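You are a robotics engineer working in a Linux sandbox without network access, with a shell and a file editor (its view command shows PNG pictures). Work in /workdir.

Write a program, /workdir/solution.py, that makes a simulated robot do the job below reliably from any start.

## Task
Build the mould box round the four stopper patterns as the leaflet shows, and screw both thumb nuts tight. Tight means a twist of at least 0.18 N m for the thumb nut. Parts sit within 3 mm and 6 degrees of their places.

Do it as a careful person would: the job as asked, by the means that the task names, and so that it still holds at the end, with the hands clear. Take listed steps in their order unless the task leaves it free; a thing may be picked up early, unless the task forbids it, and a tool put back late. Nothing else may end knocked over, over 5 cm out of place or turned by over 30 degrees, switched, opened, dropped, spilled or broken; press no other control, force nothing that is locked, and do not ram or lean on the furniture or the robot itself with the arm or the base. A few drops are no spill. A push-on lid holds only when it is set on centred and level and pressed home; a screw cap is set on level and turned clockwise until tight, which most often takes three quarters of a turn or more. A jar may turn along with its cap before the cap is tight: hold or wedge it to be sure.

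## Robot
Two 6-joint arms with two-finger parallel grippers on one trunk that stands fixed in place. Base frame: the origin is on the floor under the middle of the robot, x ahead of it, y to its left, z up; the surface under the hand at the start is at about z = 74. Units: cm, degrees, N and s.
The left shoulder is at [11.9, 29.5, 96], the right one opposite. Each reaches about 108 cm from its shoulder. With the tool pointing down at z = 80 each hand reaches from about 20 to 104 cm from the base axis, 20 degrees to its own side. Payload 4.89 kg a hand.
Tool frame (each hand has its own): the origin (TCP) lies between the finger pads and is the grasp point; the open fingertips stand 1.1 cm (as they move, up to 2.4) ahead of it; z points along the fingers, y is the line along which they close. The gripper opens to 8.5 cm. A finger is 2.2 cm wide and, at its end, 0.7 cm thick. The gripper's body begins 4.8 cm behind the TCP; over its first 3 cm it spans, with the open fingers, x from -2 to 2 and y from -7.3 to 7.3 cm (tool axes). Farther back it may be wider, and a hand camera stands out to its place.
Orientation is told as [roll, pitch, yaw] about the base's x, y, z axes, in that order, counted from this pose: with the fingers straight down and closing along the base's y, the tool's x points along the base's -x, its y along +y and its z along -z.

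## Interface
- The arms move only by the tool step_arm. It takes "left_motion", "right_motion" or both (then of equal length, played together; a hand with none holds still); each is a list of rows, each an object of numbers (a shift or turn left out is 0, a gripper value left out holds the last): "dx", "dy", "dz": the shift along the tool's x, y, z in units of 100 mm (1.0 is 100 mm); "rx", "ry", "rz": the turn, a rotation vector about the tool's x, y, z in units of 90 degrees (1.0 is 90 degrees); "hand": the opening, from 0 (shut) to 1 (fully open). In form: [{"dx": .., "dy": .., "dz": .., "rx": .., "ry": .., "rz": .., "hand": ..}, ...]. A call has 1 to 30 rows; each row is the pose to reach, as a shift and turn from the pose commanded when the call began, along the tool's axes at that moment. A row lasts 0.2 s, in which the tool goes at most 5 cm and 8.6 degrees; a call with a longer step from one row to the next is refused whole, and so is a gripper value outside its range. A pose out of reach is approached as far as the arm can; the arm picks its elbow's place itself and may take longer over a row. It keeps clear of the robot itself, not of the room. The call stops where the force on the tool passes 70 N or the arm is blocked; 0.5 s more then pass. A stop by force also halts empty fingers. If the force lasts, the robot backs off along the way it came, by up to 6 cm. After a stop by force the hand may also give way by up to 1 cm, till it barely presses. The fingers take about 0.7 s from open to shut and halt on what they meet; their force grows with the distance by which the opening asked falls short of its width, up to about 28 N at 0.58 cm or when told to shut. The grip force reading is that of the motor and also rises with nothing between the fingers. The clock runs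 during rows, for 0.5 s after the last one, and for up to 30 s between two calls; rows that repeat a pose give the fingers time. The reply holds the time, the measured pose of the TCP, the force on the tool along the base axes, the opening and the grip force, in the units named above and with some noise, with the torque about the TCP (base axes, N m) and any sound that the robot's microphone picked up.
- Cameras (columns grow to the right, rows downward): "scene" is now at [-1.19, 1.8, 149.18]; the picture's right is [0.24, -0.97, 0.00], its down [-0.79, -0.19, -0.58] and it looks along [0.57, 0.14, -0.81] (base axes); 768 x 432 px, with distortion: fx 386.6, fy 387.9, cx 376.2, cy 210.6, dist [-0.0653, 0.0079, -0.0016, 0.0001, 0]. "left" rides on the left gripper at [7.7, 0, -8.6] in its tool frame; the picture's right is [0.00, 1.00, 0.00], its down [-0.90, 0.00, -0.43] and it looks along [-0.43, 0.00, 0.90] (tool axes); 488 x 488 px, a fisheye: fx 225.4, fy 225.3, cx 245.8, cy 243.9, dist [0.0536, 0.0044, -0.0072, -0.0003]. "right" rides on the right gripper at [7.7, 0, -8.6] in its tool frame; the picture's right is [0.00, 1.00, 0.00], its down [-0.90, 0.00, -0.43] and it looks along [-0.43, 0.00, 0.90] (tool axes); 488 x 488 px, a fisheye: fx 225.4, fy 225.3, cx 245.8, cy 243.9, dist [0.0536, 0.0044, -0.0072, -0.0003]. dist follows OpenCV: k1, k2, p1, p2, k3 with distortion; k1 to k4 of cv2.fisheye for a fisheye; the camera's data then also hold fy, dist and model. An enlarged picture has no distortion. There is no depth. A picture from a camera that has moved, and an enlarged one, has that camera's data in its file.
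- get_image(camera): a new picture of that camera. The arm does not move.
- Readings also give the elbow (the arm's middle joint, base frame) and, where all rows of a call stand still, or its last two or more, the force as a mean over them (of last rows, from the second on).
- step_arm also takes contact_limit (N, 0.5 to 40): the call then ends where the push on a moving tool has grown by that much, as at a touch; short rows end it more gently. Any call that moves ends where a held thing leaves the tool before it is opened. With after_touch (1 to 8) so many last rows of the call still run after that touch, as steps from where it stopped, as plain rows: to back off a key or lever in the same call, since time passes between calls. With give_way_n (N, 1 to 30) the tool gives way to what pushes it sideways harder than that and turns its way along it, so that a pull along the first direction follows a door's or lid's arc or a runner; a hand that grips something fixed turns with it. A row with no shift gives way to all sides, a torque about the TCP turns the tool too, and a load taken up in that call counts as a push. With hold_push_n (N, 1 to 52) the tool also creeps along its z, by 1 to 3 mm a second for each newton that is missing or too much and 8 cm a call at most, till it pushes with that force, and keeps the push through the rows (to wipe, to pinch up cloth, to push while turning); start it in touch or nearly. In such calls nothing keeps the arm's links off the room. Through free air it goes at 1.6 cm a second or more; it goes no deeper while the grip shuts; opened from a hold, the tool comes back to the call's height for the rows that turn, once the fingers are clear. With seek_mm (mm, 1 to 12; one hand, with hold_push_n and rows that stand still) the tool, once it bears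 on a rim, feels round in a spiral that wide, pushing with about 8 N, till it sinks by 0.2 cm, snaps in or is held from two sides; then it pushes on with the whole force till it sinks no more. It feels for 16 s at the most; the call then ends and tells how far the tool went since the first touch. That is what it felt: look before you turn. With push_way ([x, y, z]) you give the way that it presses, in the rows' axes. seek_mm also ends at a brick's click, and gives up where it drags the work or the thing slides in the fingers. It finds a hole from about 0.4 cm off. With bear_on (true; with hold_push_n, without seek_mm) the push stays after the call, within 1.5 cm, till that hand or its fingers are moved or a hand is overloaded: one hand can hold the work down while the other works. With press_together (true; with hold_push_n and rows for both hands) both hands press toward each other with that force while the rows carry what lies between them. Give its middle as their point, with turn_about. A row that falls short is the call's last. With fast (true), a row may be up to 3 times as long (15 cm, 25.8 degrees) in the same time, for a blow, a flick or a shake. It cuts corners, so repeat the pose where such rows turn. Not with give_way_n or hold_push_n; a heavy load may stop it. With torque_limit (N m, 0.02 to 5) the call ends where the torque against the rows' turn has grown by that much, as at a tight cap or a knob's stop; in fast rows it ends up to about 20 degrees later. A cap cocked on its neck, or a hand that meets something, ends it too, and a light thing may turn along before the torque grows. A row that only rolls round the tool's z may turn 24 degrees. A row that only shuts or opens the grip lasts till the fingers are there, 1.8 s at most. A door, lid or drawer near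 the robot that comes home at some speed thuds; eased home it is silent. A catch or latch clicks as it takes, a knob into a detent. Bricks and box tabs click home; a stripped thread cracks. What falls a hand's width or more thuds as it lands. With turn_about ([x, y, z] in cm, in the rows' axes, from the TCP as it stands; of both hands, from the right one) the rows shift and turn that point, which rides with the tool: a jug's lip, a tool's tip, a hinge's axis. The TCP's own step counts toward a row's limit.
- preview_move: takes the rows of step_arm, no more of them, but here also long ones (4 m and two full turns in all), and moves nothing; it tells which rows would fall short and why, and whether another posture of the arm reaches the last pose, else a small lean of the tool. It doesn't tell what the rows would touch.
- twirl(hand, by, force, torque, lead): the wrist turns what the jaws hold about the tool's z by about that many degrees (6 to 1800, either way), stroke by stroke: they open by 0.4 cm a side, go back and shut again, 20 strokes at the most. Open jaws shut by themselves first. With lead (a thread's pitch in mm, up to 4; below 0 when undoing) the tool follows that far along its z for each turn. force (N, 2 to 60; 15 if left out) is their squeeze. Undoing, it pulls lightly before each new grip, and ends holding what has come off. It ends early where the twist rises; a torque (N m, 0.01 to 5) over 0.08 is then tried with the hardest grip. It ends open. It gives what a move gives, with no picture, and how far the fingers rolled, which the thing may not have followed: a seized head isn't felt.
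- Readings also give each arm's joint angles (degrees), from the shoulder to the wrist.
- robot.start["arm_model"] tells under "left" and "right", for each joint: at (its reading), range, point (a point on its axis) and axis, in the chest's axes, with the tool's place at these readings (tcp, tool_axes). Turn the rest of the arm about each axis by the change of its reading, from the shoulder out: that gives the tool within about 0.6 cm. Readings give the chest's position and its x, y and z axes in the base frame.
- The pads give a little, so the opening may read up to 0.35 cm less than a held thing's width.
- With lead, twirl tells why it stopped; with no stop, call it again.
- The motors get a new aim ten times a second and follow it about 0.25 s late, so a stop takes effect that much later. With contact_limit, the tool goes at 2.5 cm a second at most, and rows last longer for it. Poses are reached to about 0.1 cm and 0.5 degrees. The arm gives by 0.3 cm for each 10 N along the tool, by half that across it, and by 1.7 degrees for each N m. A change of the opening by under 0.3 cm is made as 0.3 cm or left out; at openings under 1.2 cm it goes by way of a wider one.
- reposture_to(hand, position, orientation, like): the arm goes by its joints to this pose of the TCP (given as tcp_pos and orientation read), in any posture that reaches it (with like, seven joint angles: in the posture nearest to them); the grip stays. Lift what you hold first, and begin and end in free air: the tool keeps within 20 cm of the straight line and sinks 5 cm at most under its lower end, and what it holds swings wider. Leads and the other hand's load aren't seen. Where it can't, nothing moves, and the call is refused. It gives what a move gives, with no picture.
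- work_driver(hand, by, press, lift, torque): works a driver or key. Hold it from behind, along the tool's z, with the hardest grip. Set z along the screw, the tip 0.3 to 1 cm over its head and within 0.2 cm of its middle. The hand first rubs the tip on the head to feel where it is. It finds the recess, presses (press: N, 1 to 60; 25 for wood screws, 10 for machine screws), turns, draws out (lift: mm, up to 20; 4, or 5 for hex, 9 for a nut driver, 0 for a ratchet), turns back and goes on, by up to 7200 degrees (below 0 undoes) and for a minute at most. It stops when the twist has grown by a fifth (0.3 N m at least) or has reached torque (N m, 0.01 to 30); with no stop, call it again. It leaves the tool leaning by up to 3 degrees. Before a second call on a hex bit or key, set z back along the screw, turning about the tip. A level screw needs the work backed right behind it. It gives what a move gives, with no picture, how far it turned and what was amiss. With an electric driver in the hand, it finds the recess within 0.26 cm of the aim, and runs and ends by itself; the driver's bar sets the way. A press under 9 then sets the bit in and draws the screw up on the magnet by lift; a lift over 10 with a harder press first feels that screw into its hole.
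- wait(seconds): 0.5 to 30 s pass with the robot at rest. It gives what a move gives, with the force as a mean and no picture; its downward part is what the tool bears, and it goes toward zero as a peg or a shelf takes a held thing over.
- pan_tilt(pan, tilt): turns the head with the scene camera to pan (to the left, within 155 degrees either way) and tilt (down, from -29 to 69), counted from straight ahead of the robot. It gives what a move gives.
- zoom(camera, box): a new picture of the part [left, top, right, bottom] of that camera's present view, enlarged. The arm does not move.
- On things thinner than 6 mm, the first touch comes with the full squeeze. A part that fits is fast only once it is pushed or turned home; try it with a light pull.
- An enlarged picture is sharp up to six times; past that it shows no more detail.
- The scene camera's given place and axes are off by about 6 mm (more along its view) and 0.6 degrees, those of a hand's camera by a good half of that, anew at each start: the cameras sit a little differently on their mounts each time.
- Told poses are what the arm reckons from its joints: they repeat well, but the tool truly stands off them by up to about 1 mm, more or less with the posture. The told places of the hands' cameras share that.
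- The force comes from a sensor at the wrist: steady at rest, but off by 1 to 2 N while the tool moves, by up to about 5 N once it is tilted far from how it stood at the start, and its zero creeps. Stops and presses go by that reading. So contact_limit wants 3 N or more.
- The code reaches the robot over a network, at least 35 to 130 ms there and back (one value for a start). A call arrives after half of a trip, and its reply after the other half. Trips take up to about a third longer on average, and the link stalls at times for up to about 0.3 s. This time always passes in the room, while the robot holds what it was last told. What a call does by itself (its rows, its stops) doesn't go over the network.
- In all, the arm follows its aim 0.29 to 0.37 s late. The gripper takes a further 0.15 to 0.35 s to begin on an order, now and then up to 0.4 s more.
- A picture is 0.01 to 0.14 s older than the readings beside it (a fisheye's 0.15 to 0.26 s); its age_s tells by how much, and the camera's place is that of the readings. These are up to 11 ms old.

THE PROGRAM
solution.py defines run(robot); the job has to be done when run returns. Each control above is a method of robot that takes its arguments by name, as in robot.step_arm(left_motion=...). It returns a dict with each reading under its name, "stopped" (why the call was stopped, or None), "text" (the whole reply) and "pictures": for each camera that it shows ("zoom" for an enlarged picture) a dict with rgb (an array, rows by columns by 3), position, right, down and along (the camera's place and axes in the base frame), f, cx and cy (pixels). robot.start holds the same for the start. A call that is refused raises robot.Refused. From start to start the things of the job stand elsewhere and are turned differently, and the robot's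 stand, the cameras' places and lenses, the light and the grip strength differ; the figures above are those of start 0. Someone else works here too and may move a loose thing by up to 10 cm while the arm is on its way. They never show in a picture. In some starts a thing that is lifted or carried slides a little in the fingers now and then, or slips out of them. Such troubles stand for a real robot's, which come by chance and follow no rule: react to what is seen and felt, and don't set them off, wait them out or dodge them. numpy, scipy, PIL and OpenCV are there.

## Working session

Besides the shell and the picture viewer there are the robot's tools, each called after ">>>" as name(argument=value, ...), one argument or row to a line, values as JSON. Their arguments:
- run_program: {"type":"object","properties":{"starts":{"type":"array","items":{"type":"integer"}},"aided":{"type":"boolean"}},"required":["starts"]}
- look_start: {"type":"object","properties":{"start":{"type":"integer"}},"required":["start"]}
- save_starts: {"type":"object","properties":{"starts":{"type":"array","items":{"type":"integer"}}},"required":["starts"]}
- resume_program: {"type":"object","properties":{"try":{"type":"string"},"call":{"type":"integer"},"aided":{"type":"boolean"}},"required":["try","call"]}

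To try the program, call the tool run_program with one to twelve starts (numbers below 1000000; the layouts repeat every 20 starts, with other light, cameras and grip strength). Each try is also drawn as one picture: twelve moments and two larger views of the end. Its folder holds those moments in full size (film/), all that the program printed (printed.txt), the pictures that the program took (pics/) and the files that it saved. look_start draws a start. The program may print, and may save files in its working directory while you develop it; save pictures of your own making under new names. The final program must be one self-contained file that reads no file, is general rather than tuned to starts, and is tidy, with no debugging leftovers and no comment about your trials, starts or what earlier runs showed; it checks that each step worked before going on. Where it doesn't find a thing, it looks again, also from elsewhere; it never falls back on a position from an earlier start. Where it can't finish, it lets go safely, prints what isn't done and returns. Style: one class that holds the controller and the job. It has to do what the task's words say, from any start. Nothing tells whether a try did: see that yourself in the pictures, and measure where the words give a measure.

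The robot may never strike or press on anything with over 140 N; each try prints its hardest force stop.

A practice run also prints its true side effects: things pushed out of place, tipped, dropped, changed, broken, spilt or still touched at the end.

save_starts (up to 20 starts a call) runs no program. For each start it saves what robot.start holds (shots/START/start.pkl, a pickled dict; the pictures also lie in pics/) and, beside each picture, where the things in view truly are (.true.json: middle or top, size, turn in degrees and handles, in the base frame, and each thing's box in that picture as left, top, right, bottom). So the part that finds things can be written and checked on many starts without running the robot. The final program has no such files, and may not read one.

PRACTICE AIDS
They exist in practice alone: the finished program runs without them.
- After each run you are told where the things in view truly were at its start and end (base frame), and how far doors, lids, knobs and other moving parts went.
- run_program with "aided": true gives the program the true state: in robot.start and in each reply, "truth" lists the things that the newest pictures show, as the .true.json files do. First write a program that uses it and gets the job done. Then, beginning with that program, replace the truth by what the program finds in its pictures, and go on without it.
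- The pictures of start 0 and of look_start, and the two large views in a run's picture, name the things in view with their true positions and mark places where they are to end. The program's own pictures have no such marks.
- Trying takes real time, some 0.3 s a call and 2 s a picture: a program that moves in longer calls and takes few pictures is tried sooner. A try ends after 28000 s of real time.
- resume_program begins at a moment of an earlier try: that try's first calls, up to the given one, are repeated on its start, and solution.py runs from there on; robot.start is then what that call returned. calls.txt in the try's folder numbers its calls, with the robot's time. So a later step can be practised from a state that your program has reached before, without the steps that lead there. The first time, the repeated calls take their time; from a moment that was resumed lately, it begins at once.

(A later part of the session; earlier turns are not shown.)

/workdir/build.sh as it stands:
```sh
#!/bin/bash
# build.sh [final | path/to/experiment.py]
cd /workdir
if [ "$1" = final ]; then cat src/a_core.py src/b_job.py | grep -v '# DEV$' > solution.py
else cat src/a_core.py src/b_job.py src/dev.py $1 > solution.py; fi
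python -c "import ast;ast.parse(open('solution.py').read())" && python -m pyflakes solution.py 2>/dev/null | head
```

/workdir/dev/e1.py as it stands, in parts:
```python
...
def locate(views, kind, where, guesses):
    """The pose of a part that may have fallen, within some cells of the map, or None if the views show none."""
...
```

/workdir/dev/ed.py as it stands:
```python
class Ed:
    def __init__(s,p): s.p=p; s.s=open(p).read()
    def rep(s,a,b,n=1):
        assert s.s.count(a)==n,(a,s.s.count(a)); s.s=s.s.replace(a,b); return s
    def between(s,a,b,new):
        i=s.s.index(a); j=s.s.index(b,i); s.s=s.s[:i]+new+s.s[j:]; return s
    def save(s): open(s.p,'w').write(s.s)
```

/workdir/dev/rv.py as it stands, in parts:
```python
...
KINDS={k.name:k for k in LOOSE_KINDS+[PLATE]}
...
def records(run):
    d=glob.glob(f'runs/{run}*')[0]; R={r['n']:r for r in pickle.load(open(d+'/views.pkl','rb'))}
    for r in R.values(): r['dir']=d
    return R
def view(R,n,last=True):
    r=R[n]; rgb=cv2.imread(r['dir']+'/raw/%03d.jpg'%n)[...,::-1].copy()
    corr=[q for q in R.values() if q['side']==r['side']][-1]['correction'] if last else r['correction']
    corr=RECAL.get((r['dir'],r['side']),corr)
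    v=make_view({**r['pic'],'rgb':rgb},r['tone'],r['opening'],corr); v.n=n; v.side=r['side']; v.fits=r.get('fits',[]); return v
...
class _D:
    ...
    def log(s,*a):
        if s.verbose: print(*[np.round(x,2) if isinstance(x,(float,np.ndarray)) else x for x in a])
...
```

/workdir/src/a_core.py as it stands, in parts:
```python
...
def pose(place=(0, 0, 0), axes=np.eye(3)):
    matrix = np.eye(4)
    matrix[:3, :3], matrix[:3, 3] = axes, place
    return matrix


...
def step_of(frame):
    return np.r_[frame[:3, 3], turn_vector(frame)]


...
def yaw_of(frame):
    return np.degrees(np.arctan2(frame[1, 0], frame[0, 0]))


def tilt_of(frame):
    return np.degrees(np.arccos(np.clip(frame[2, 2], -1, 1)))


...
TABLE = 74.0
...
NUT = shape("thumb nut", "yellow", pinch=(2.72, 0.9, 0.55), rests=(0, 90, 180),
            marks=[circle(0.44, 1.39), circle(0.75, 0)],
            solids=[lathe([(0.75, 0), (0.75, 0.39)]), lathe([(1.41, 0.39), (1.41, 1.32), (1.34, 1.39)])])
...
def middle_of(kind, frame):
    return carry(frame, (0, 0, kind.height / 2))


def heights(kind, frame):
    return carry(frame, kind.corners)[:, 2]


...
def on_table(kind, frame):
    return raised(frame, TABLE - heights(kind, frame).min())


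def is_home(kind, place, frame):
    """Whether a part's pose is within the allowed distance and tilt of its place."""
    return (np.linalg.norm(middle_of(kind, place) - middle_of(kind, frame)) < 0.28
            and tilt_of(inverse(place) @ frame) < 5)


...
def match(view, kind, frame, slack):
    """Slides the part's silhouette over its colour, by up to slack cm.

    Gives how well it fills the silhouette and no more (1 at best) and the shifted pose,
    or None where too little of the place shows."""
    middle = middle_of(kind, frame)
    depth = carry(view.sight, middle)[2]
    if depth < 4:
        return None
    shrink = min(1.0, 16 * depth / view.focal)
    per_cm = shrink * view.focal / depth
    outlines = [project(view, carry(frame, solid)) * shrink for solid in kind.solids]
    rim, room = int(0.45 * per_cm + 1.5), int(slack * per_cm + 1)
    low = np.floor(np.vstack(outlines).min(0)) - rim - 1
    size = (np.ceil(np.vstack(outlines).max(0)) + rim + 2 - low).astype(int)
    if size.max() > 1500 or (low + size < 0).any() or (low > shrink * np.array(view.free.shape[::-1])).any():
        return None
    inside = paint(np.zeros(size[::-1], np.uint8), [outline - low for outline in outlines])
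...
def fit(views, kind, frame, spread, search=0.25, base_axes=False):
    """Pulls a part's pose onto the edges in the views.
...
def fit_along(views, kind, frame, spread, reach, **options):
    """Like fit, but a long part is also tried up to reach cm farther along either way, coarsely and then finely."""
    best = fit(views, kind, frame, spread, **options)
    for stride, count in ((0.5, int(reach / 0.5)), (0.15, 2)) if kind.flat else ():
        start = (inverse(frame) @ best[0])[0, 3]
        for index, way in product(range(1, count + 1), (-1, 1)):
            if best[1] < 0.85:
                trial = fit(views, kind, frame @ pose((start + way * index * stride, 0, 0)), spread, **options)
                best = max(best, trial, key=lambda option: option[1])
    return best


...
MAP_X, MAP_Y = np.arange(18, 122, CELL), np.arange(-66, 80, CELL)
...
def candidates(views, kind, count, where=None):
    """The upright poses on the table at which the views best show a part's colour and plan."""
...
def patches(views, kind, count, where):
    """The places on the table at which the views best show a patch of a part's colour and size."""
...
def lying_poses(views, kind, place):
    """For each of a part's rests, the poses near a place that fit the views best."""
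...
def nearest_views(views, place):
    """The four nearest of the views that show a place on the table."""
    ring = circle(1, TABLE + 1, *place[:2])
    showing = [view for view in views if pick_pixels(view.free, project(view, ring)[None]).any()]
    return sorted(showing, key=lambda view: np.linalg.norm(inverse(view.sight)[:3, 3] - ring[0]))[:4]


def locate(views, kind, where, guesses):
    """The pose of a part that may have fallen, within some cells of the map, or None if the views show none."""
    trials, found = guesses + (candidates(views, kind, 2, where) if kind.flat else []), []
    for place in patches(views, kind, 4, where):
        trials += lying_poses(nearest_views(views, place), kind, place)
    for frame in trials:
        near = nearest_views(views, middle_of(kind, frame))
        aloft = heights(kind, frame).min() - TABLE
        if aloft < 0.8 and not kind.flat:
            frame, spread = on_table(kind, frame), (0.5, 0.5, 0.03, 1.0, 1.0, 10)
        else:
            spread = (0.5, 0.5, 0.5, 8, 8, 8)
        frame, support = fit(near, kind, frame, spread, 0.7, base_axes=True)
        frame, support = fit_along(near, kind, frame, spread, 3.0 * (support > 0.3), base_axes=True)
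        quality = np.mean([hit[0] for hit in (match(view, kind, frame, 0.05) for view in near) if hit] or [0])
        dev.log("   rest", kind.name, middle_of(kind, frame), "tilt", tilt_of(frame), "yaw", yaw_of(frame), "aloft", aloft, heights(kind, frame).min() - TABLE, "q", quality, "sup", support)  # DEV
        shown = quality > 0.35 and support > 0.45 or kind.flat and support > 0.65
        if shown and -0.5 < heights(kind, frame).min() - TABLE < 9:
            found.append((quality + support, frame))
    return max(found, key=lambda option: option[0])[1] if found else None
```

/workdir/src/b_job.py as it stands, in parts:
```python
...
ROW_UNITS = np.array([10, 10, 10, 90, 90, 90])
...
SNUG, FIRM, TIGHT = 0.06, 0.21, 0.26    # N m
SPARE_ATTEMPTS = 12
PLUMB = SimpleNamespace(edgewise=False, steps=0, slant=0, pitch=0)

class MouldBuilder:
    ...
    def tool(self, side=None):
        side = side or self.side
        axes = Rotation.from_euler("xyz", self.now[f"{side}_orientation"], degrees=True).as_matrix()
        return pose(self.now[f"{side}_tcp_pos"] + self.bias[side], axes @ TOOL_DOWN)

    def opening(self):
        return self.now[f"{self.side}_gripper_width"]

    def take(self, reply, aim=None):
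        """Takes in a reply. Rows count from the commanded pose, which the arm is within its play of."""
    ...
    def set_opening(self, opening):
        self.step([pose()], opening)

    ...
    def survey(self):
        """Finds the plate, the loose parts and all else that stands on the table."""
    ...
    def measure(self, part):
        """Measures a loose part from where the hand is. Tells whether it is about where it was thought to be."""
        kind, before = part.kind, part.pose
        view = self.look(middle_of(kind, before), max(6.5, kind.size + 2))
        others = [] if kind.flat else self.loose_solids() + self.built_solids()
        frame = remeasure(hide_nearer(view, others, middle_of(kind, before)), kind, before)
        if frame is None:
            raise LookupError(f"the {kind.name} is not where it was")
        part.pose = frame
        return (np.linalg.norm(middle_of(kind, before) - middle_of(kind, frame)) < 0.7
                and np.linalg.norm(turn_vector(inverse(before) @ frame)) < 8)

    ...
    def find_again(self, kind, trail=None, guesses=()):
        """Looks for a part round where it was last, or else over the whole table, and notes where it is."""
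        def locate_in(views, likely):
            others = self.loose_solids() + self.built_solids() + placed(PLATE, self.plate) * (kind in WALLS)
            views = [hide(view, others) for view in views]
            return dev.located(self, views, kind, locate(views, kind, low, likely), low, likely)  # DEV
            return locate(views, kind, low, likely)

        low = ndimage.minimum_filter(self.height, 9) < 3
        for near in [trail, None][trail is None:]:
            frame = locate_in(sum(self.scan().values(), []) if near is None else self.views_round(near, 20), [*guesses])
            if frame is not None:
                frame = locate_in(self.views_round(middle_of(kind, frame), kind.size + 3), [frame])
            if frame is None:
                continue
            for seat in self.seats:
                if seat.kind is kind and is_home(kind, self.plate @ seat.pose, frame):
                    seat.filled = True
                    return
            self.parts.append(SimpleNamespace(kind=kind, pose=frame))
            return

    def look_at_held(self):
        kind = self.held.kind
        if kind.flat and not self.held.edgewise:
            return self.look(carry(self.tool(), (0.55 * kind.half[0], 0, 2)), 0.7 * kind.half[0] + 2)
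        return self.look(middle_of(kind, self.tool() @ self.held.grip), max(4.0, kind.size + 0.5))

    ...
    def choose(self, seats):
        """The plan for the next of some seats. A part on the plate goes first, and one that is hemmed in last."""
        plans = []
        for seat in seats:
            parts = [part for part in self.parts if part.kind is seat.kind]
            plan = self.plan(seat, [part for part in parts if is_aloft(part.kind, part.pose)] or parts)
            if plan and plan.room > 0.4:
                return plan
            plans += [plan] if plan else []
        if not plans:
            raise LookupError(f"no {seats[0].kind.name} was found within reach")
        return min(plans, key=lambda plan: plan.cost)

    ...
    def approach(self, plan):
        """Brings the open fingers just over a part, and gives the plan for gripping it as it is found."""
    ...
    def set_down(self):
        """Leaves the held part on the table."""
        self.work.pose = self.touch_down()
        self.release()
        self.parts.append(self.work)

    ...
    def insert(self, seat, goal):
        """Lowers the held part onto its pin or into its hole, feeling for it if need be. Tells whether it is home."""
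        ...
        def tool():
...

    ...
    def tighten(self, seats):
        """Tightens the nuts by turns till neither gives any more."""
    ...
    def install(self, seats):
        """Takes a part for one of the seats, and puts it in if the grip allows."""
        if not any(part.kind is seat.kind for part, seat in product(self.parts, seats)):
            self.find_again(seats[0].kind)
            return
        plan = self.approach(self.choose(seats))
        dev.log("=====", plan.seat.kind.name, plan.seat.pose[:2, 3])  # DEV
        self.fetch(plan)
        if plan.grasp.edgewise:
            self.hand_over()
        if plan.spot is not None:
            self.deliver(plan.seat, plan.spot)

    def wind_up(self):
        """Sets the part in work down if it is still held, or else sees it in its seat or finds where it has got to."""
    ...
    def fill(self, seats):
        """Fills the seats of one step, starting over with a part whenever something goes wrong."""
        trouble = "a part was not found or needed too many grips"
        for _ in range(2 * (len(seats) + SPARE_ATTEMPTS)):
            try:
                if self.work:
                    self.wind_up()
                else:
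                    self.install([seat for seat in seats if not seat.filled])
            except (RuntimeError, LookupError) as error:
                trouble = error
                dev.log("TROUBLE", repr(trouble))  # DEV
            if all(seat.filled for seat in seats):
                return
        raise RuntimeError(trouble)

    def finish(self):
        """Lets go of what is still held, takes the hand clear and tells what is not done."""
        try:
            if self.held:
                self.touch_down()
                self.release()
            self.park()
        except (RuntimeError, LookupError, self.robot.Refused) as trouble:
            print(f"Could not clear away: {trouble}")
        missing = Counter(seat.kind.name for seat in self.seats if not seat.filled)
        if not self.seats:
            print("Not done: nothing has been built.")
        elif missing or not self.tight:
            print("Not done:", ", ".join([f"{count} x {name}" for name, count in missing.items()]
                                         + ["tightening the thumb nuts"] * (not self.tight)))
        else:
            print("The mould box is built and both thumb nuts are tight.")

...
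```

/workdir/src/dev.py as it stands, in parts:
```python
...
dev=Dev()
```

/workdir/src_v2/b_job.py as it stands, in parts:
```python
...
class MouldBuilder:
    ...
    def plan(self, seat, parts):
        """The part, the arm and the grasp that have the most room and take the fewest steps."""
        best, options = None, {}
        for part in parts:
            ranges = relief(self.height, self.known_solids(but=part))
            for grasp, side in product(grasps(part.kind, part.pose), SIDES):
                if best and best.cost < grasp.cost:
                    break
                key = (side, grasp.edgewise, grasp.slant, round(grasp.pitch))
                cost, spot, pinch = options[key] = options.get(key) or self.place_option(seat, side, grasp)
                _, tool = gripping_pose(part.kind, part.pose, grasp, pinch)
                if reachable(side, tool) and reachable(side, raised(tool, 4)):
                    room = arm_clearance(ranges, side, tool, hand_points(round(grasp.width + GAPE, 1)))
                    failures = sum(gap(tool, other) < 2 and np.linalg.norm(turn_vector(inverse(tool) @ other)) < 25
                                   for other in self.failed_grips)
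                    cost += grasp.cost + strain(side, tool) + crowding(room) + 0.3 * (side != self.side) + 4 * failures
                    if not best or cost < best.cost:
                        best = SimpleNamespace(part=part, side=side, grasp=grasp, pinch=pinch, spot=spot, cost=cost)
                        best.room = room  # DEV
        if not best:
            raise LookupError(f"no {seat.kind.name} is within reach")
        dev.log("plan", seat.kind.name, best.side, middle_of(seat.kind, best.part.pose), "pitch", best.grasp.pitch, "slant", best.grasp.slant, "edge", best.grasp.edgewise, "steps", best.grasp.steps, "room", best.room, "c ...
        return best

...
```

```bash
cd /workdir && cat > dev/e2.py <<'EOF'
import sys; sys.path.insert(0,'dev')
from ed import Ed
b=Ed('src/b_job.py')
b.rep("SPARE_ATTEMPTS = 12\n","MOVES_PER_STEP, REPEATS = 36, 5         # how long a step is tried, and how often through the same trouble\n")
b.between('        trouble = "a part was not found or needed','    def finish(self):','''        troubles = Counter()
        for _ in range(MOVES_PER_STEP):
            try:
                if self.work:
                    self.wind_up()
                else:
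                    self.install([seat for seat in seats if not seat.filled])
            except (RuntimeError, LookupError) as trouble:
                dev.log("TROUBLE", repr(trouble))  # DEV
                troubles[str(trouble)] += 1
                if troubles[str(trouble)] == REPEATS:
                    raise
            if all(seat.filled for seat in seats):
                return
        raise RuntimeError("too much went wrong in one step")

''')
b.rep('''            self.find_again(seats[0].kind)
            return
        plan = self.approach(self.choose(seats))
''','''            self.find_again(seats[0].kind)
        seats = [seat for seat in seats if not seat.filled]
        if not seats:
            return
        plan = self.approach(self.choose(seats))
''')
b.rep("self.install([seat for seat in seats if not seat.filled])","self.install(seats)")
b.rep('''        if not any(part.kind is seat.kind for part, seat in product(self.parts, seats)):
            self.find_again(seats[0].kind)
        seats = [seat for seat in seats if not seat.filled]
        if not seats:
            return
        plan = self.approach(self.choose(seats))
''','''        plan = self.approach(self.choose(seats))
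''')
b.rep('''                if self.work:
                    self.wind_up()
                else:
                    self.install(seats)
''','''                if self.work:
                    self.wind_up()
                elif any(part.kind is seat.kind for part, seat in product(self.parts, empty)):
                    self.install(empty)
                elif not self.find_again(empty[0].kind):
                    raise LookupError(f"no {empty[0].kind.name} was found")
''')
b.rep('''        for _ in range(MOVES_PER_STEP):
            try:''','''        for _ in range(MOVES_PER_STEP):
            empty = [seat for seat in seats if not seat.filled]
            if not empty:
                return
            try:''')
b.rep('''            if all(seat.filled for seat in seats):
                return
        raise RuntimeError("too much''','''        raise RuntimeError("too much''')
b.rep('was found within reach','is within reach')
b.between('            if frame is None:\n                continue\n            for seat','    def look_at_held','''            if frame is not None:
                self.note_part(kind, frame)
                return True
        return False

    def note_part(self, kind, frame):
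        for seat in self.seats:
            if seat.kind is kind and is_home(kind, self.plate @ seat.pose, frame):
                seat.filled = True
                return
        self.parts.append(SimpleNamespace(kind=kind, pose=frame))

''')
b.rep('and notes where it is."""','and tells whether it is found."""')
b.rep('''        dev.log("=====", plan.seat.kind.name, plan.seat.pose[:2, 3])  # DEV
''','')
b.rep('''        plan = self.approach(self.choose(seats))
''','''        dev.log("=====", seats[0].kind.name, seats[0].pose[:2, 3])  # DEV
        plan = self.approach(self.choose(seats))
''')
b.save()
EOF
python dev/e2.py
cat > dev/x_drop.py <<'EOF'


import random
DROP_P={'locating dome':.35,'corner post':.35,'long wall':.6,'short wall':.6,'clamp bar':.8,'thumb nut':.6,'funnel':.9}
DROP_SEED=1
REPEATS=3
def experiment(b):
    rng=random.Random(int(1000*b.now['left_tcp_pos'][0]+b.now['right_tcp_pos'][1]*77)+DROP_SEED)
    st=SimpleNamespace(pending=None,last=-1)
    def hook(b):
        n=sum(x.filled for x in b.seats)
        if n!=st.last and tilt_of(b.work.pose)<5 and rng.random()<DROP_P.get(b.held.kind.name,.35): st.pending=rng.randint(0,17)
        st.last=n
    dev.hook=hook; orig=b.step
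    def step(shifts,opening=None,**options):
        if st.pending is None or not b.held:
            st.pending=None; return orig(shifts,opening,**options)
        if st.pending>=len(shifts): st.pending=len(shifts)-1
        k=st.pending; st.pending=None
        shifts=(shifts+[shifts[-1]]*2)[:min(k+2,30)]
        rows=[dict(zip(("dx","dy","dz","rx","ry","rz"),(step_of(s)/ROW_UNITS).tolist())) for s in shifts]
        rows[k]['hand']=(b.opening()+1.0)/8.5
        reply=dict(b.robot.step_arm(**{f"{b.side}_motion":rows})); reply['stopped']='left the tool (dev)'
        dev.log('DROP',b.held.kind.name,'row',k,b.tool()[:3,3],np.array(reply[b.side+'_tcp_pos']))
        dev.step(b,reply,len(rows),options,b.aim[b.side]@shifts[-1])
        return b.take(reply)
    b.step=step
    b.survey()
    for seats in b.steps:
        try:
            b.fill(seats)
            if seats[0].kind is NUT: dev.log("===== tighten"); b.tighten(seats)
        except (RuntimeError,LookupError) as e:
            dev.log('TROUBLE GIVEUP',repr(e)); print('gave up',e)
            if b.held:
                try: b.set_down()
                except Exception: b.held=None; b.set_opening(8)
            b.work=None
    b.finish()
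EOF
./build.sh dev/x_drop.py; sed -n '/    def install/,/    def finish/p' src/b_job.py
cat > dev/t23.py <<'EOF'
from rv import *
import sys
for run,ns,kind in [('012_start0',range(145,153),None),('012_start9',range(156,160),None),('012_start2',range(99,107),None),('012_start4',range(264,272),None)]:
    R=records(run)
    for n in ns:
        s=R[n].get('search')
        if not s: continue
        V=[view(R,m) for m in s['views']]
        for v,f in zip(V,s['free']): v.free=np.unpackbits(f)[:v.free.size].reshape(v.free.shape).astype(np.float32)
        k=KINDS[s['kind']]; a_core.dev.verbose=True; t=time.time()
        print(run,n,k.name,'old',None if s['frame'] is None else middle_of(k,s['frame']))
        f=locate(V,k,np.ones((len(MAP_X),len(MAP_Y)),bool),[])
        print('  ->',None if f is None else middle_of(k,f),round(time.time()-t,1))
EOF
python dev/t23.py 2>&1 | cut -c1-150 | grep -v "rest.*sup 0.[0-3]"
```

```text
    def install(self, seats):
        """Takes a part for one of the seats, and puts it in if the grip allows."""
        dev.log("=====", seats[0].kind.name, seats[0].pose[:2, 3])  # DEV
        plan = self.approach(self.choose(seats))
        self.fetch(plan)
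        if plan.grasp.edgewise:
            self.hand_over()
        if plan.spot is not None:
            self.deliver(plan.seat, plan.spot)

    def wind_up(self):
        """Sets the part in work down if it is still held, or else sees it in its seat or finds where it has got to."""
        part = self.work
        if self.held:
            self.set_down()
        elif part.seat and self.inspect(part.seat):
            part.seat.filled = True
        else:
            self.find_again(part.kind, part.trail, [part.pose])
        self.work = None

    def fill(self, seats):
        """Fills the seats of one step, starting over with a part whenever something goes wrong."""
        troubles = Counter()
        for _ in range(MOVES_PER_STEP):
            empty = [seat for seat in seats if not seat.filled]
            if not empty:
                return
            try:
                if self.work:
                    self.wind_up()
                elif any(part.kind is seat.kind for part, seat in product(self.parts, empty)):
                    self.install(empty)
                elif not self.find_again(empty[0].kind):
                    raise LookupError(f"no {empty[0].kind.name} was found")
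            except (RuntimeError, LookupError) as trouble:
                dev.log("TROUBLE", repr(trouble))  # DEV
                troubles[str(trouble)] += 1
                if troubles[str(trouble)] == REPEATS:
                    raise
        raise RuntimeError("too much went wrong in one step")

    def finish(self):
012_start0 148 long wall old [51.44 43.22 76.13]
   rest long wall [53.14 45.38 77.56] tilt 5.19 yaw 90.67 aloft 0.5 0.44 q -0.48 sup 0.46
   rest long wall [101.21 -24.97  75.46] tilt 1.63 yaw 157.24 aloft -1.46 -1.62 q 0.33 sup 0.48
   rest long wall [103.16 -25.62  75.23] tilt 21.66 yaw -21.88 aloft -1.62 -1.77 q 0.29 sup 0.62
   rest long wall [103.63 -25.62  75.33] tilt 39.03 yaw -25.06 aloft -1.1 -1.72 q 0.06 sup 0.62
   rest long wall [103.89 -25.84  75.4 ] tilt 58.28 yaw -34.94 aloft -0.59 -0.37 q -0.14 sup 0.62
   rest long wall [103.15 -25.21  75.61] tilt 71.86 yaw -33.7 aloft 0.31 0.27 q 0.34 sup 0.7
   rest long wall [101.64 -24.47  75.79] tilt 72.47 yaw -32.61 aloft 0.92 0.15 q 0.1 sup 0.69
   rest long wall [36.71 80.38 76.4 ] tilt 40.17 yaw -174.71 aloft 0.34 -0.6 q 0.0 sup 0.79
   rest long wall [37.9  80.23 75.76] tilt 79.56 yaw 177.2 aloft 0.67 0.7 q 0.0 sup 0.7
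   rest long wall [37.49 79.41 75.37] tilt 79.29 yaw 2.32 aloft 0.4 0.35 q 0.0 sup 0.73
   rest long wall [37.58 80.01 75.4 ] tilt 88.8 yaw 0.56 aloft 0.96 1.07 q 0.0 sup 0.73
   rest long wall [50.88 43.23 75.99] tilt 35.83 yaw 90.32 aloft -0.89 -0.69 q -0.0 sup 0.48
   rest long wall [51.61 43.23 75.3 ] tilt 61.91 yaw 90.63 aloft -0.72 -0.67 q 0.1 sup 0.67
   rest long wall [51.44 43.22 76.14] tilt 89.02 yaw 90.07 aloft 0.06 1.84 q 0.51 sup 1.0
   rest long wall [51.44 43.22 76.15] tilt 91.13 yaw -89.92 aloft 2.52 1.84 q 0.51 sup 1.0
   rest long wall [51.44 43.22 76.14] tilt 89.01 yaw 90.07 aloft 2.33 1.84 q 0.51 sup 1.0
   rest long wall [51.44 43.22 76.15] tilt 88.63 yaw 90.07 aloft 3.33 1.83 q 0.51 sup 1.0
   rest long wall [85.58 42.09 76.43] tilt 90.76 yaw -179.12 aloft 1.47 1.88 q -0.05 sup 0.61
   rest long wall [85.38 41.99 76.04] tilt 87.97 yaw -0.56 aloft 1.31 0.88 q -0.04 sup 0.64
   rest long wall [85.47 42.16 76.74] tilt 88.89 yaw 1.2 aloft 2.44 2.39 q -0.03 sup 0.59
  -> [51.44 43.22 76.15] 21.1
012_start0 152 long wall old [51.42 43.23 76.13]
   rest long wall [53.51 46.23 76.54] tilt 6.52 yaw 90.17 aloft 0.5 -0.81 q -0.51 sup 0.41
   rest long wall [50.21 45.32 77.42] tilt 3.41 yaw 90.33 aloft 0.5 0.4 q -0.3 sup 0.43
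   rest long wall [51.27 43.23 75.33] tilt 69.91 yaw -89.79 aloft -1.27 0.09 q 0.47 sup 0.71
   rest long wall [51.52 43.24 75.48] tilt 64.02 yaw 90.98 aloft -0.42 -0.57 q 0.23 sup 0.61
   rest long wall [51.42 43.23 76.12] tilt 88.98 yaw 90.19 aloft -0.03 1.84 q 0.81 sup 0.93
   rest long wall [51.42 43.23 76.12] tilt 91.03 yaw -89.81 aloft 2.4 1.84 q 0.81 sup 0.93
   rest long wall [51.42 43.23 76.12] tilt 88.98 yaw 90.19 aloft 2.39 1.84 q 0.81 sup 0.93
   rest long wall [51.42 43.23 76.12] tilt 88.98 yaw 90.19 aloft 2.73 1.84 q 0.81 sup 0.93
  -> [51.42 43.23 76.12] 26.9
012_start9 159 long wall old [94.88 23.18 76.46]
   rest long wall [72.31 37.03 77.62] tilt 5.59 yaw 88.8 aloft 0.5 0.58 q 0.72 sup 0.89
   rest long wall [94.32 -5.26 77.31] tilt 4.36 yaw 107.11 aloft 0.5 -0.15 q -0.28 sup 0.54
   rest long wall [92.37 22.97 77.53] tilt 7.65 yaw 92.44 aloft -0.43 0.5 q 0.11 sup 0.56
   rest long wall [93.57 23.08 77.32] tilt 14.39 yaw 92.73 aloft -0.47 0.25 q 0.44 sup 0.62
   rest long wall [94.48 22.05 76.91] tilt 36.53 yaw 92.6 aloft 0.12 0.31 q 0.14 sup 0.68
   rest long wall [94.9  22.37 76.49] tilt 47.2 yaw 93.67 aloft 0.27 0.09 q 0.14 sup 0.73
   rest long wall [95.   22.37 76.36] tilt 52.23 yaw 93.1 aloft 0.79 0.22 q 0.16 sup 0.85
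   rest long wall [100.94  28.54  75.43] tilt 91.79 yaw 3.87 aloft 1.27 1.01 q -0.2 sup 0.83
   rest long wall [93.4   2.38 77.33] tilt 7.4 yaw 87.86 aloft 0.13 -0.45 q 0.2 sup 0.61
   rest long wall [49.75 69.83 76.24] tilt 6.58 yaw 6.47 aloft -1.13 -1.52 q 0.0 sup 0.49
   rest long wall [49.76 70.29 76.32] tilt 20.66 yaw -175.75 aloft -0.76 -1.05 q 0.0 sup 0.5
   rest long wall [49.83 70.6  76.22] tilt 38.99 yaw -178.44 aloft -0.54 -0.42 q 0.0 sup 0.6
   rest long wall [49.65 70.96 75.9 ] tilt 41.88 yaw -177.89 aloft -0.27 -0.71 q 0.0 sup 0.63
   rest long wall [57.65 75.67 76.51] tilt 71.85 yaw -89.35 aloft 0.99 1.11 q -0.06 sup 0.55
   rest long wall [57.78 75.77 76.26] tilt 81.76 yaw 90.75 aloft 0.83 1.31 q -0.07 sup 0.59
   rest long wall [57.7  73.97 76.39] tilt 88.48 yaw -89.68 aloft 1.54 2.1 q 0.38 sup 0.82
   rest long wall [57.69 74.11 76.35] tilt 90.92 yaw 90.09 aloft 1.36 2.01 q 0.39 sup 0.82
   rest long wall [57.76 73.66 76.57] tilt 91.11 yaw 90.46 aloft 1.89 2.22 q 0.39 sup 0.82
   rest long wall [ 98.63 -12.77  77.1 ] tilt 4.97 yaw 131.7 aloft 0.05 -0.24 q 0.0 sup 0.57
   rest long wall [ 98.74 -12.38  75.85] tilt 18.28 yaw -49.61 aloft -0.86 -1.19 q 0.11 sup 0.65
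   rest long wall [96.07 -9.52 74.18] tilt 24.36 yaw 105.12 aloft -1.91 -3.34 q 0.23 sup 0.6
   rest long wall [ 97.52 -11.08  77.29] tilt 49.09 yaw 125.42 aloft 1.34 0.88 q 0.34 sup 0.66
   rest long wall [ 99.77 -13.34  76.84] tilt 63.53 yaw 125.92 aloft 1.56 0.66 q 0.0 sup 0.68
   rest long wall [96.52 -7.09 73.61] tilt 68.97 yaw -89.09 aloft -1.46 -1.97 q 0.28 sup 0.55
  -> [72.31 37.03 77.62] 14.0
012_start2 102 locating dome old [62.47  2.78 76.59]
   rest locating dome [62.34  2.91 76.62] tilt 90.92 yaw -131.19 aloft 1.76 1.94 q 0.58 sup 0.8
   rest locating dome [62.48  2.78 76.6 ] tilt 89.59 yaw 44.2 aloft 1.56 1.91 q 0.58 sup 0.92
  -> [62.48  2.78 76.6 ] 0.5
012_start2 106 locating dome old [62.29  2.87 76.55]
   rest locating dome [62.33  2.85 77.18] tilt 21.09 yaw -0.48 aloft 1.99 2.11 q 0.69 sup 0.66
   rest locating dome [62.3   2.87 76.56] tilt 89.05 yaw -126.94 aloft 1.85 1.86 q 0.85 sup 0.96
   rest locating dome [62.4   2.78 76.54] tilt 99.94 yaw 48.96 aloft 1.7 1.81 q 0.84 sup 0.7
  -> [62.3   2.87 76.56] 0.7
012_start4 267 clamp bar old [81.68 16.39 75.69]
   rest clamp bar [81.7  14.49 75.67] tilt 1.81 yaw 90.12 aloft 1.2 1.11 q 0.9 sup 0.86
   rest clamp bar [81.68 26.75 75.68] tilt 1.8 yaw 90.38 aloft 1.2 1.02 q 0.45 sup 0.56
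   rest clamp bar [81.7  14.49 75.67] tilt 1.83 yaw 90.11 aloft 0.7 1.11 q 0.9 sup 0.87
   rest clamp bar [81.89 14.51 75.21] tilt 27.66 yaw -89.81 aloft 0.06 0.09 q 0.88 sup 0.64
   rest clamp bar [81.7  14.49 75.67] tilt 1.81 yaw 90.11 aloft 0.75 1.11 q 0.9 sup 0.86
   rest clamp bar [81.89 14.51 75.21] tilt 27.64 yaw -89.81 aloft 0.06 0.09 q 0.88 sup 0.64
   rest clamp bar [93.51 -0.9  76.08] tilt 16.22 yaw 94.0 aloft 0.8 1.16 q 0.17 sup 0.45
   rest clamp bar [91.13 -1.8  78.43] tilt 46.68 yaw 93.7 aloft 1.78 2.99 q 0.29 sup 0.53
   rest clamp bar [108.12  14.69  78.4 ] tilt 40.42 yaw 50.92 aloft 3.47 2.74 q -0.07 sup 0.41
  -> [81.7  14.49 75.67] 29.2
012_start4 271 clamp bar old [81.65 12.55 75.74]
   rest clamp bar [81.66 14.48 75.73] tilt 1.53 yaw 89.96 aloft 1.2 1.14 q 0.94 sup 0.84
   rest clamp bar [81.67 26.75 75.67] tilt 1.45 yaw 89.92 aloft 1.2 1.07 q 0.54 sup 0.64
   rest clamp bar [81.66 14.48 75.73] tilt 1.53 yaw 89.97 aloft 0.68 1.14 q 0.94 sup 0.84
   rest clamp bar [81.84 14.49 75.31] tilt 28.17 yaw -90.0 aloft 0.02 0.16 q 0.89 sup 0.64
   rest clamp bar [81.66 14.48 75.73] tilt 1.52 yaw 89.97 aloft 0.71 1.14 q 0.94 sup 0.84
   rest clamp bar [81.84 14.49 75.31] tilt 28.24 yaw -90.0 aloft 0.08 0.16 q 0.89 sup 0.64
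  -> [81.66 14.48 75.73] 43.9
```

```bash
cd /workdir && cat > dev/e3.py <<'EOF'
import sys; sys.path.insert(0,'dev')
from ed import Ed
a=Ed('src/a_core.py')
i=a.s.index('def locate(views, kind, where, guesses):')
a.s=a.s[:i]+'''def rate(views, kind, frame, reach):
    """Fits a guess at a fallen part to the nearest views. Gives a score, whether that is enough, and the pose."""
    near = nearest_views(views, middle_of(kind, frame))
    if heights(kind, frame).min() < TABLE + 0.8 and not kind.flat:
        frame, spread = on_table(kind, frame), (0.5, 0.5, 0.03, 1.0, 1.0, 10)
    else:
        spread = (0.5, 0.5, 0.5, 8, 8, 8)
    frame, _ = fit(near, kind, frame, spread, search=0.7, base_axes=True)
    frame, support = fit_along(near, kind, frame, spread, reach, base_axes=True)
    quality = np.mean([hit[0] for hit in (match(view, kind, frame, 0.05) for view in near) if hit] or [0])
    aloft = heights(kind, frame).min() - TABLE
    dev.log("   rest", kind.name, middle_of(kind, frame), "tilt", tilt_of(frame), "yaw", yaw_of(frame), "aloft", aloft, "q", quality, "sup", support)  # DEV
    return quality + support, quality > 0.35 and support > 0.45 + 0.2 * kind.flat and -0.5 < aloft < 9, frame


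def locate(views, kind, where, guesses):
    """The pose of a part that may have fallen, within some cells of the map, or None if the views show none."""
    trials = guesses + (candidates(views, kind, 2, where) if kind.flat else [])
    for place in patches(views, kind, 4, where):
        trials += lying_poses(nearest_views(views, place), kind, place)
    rated = sorted((rate(views, kind, frame, 0) for frame in trials), key=lambda option: -option[0])
    if kind.flat:
        rated += [rate(views, kind, frame, 3.0) for _, _, frame in rated[:3]]
    return max((option for option in rated if option[1]), key=lambda option: option[0], default=[None])[-1]
'''
a.rep("for stride, count in ((0.5, int(reach / 0.5)), (0.15, 2)) if kind.flat else ():","for stride, count in ((0.5, int(reach / 0.5)), (0.15, 2)) if kind.flat and reach else ():")
a.save()
EOF
python dev/e3.py; python dev/t23.py 2>&1 | grep -v " rest "; ./build.sh dev/x_drop.py
```

```text
012_start0 148 long wall old [51.44 43.22 76.13]
  -> [51.44 43.22 76.15] 17.8
012_start0 152 long wall old [51.42 43.23 76.13]
  -> [51.42 43.23 76.12] 23.4
012_start9 159 long wall old [94.88 23.18 76.46]
  -> [72.31 37.03 77.62] 10.3
012_start2 102 locating dome old [62.47  2.78 76.59]
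  -> [62.48  2.78 76.6 ] 0.4
012_start2 106 locating dome old [62.29  2.87 76.55]
  -> [62.3   2.87 76.56] 0.7
012_start4 267 clamp bar old [81.68 16.39 75.69]
  -> [81.7  14.49 75.67] 25.6
012_start4 271 clamp bar old [81.65 12.55 75.74]
  -> [81.66 14.48 75.73] 41.4
```

```bash
cd /workdir && python -m cProfile -s cumtime dev/t23.py 2>&1 | grep -v " rest " | sed -n 18,45p | cut -c1-140
```

```text
   ncalls  tottime  percall  cumtime  percall filename:lineno(function)
    538/1    0.005    0.000  121.614  121.614 {built-in method builtins.exec}
        1    0.003    0.003  121.614  121.614 t23.py:1(<module>)
        7    0.001    0.000  120.745   17.249 a_core.py:1013(locate)
       23    0.076    0.003  104.837    4.558 a_core.py:976(lying_poses)
    12564    2.738    0.000  104.508    0.008 a_core.py:542(match)
     4733    0.272    0.000  104.286    0.022 a_core.py:960(triangulate)
    50256   88.926    0.002   88.926    0.002 {matchTemplate}
       98    0.004    0.000   12.251    0.125 a_core.py:998(rate)
      289    0.782    0.003   11.110    0.038 a_core.py:651(fit)
     5208    1.129    0.000    8.081    0.002 a_core.py:625(find_edges)
       98    0.002    0.000    7.665    0.078 a_core.py:687(fit_along)
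    25128    7.038    0.000    7.038    0.000 {warpAffine}
47014/22739    0.021    0.000    5.977    0.000 {built-in method builtins.sorted}
       90    0.000    0.000    5.964    0.066 a_core.py:1018(<genexpr>)
        5    0.124    0.025    3.275    0.655 a_core.py:802(candidates)
     5208    0.302    0.000    2.992    0.001 a_core.py:597(trace)
      360    2.902    0.008    2.902    0.008 {filter2D}
    13322    1.927    0.000    1.927    0.000 {dilate}
   241167    1.657    0.000    1.657    0.000 {method 'reduce' of 'numpy.ufunc' objects}
       73    0.004    0.000    1.572    0.022 __init__.py:1(<module>)
    22214    0.616    0.000    1.463    0.000 a_core.py:577(along_loop)
   245419    1.166    0.000    1.247    0.000 a_core.py:60(carry)
     9940    0.091    0.000    1.206    0.000 {built-in method builtins.sum}
    86291    0.708    0.000    1.175    0.000 a_core.py:499(project)
    20772    0.530    0.000    1.115    0.000 a_core.py:636(<genexpr>)
      378    0.001    0.000    1.067    0.003 a_core.py:1007(<genexpr>)
```

```bash
cd /workdir && python - <<'EOF'
import sys; sys.path.insert(0,'dev')
from ed import Ed
Ed('src/a_core.py').rep("shrink = min(1.0, 16 * depth / view.focal)","shrink = min(1.0, min(16, 30 / slack) * depth / view.focal)").save()
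EOF
python dev/t23.py 2>&1 | grep -v " rest "; ./build.sh dev/x_drop.py
```

```text
012_start0 148 long wall old [51.44 43.22 76.13]
  -> [51.44 43.22 76.14] 17.6
012_start0 152 long wall old [51.42 43.23 76.13]
  -> [51.42 43.23 76.12] 10.4
012_start9 159 long wall old [94.88 23.18 76.46]
  -> [72.31 37.03 77.62] 10.5
012_start2 102 locating dome old [62.47  2.78 76.59]
  -> [62.48  2.78 76.6 ] 0.4
012_start2 106 locating dome old [62.29  2.87 76.55]
  -> [62.3   2.87 76.56] 0.7
012_start4 267 clamp bar old [81.68 16.39 75.69]
  -> [81.7  14.49 75.67] 13.3
012_start4 271 clamp bar old [81.65 12.55 75.74]
  -> [81.66 14.48 75.73] 16.4
```

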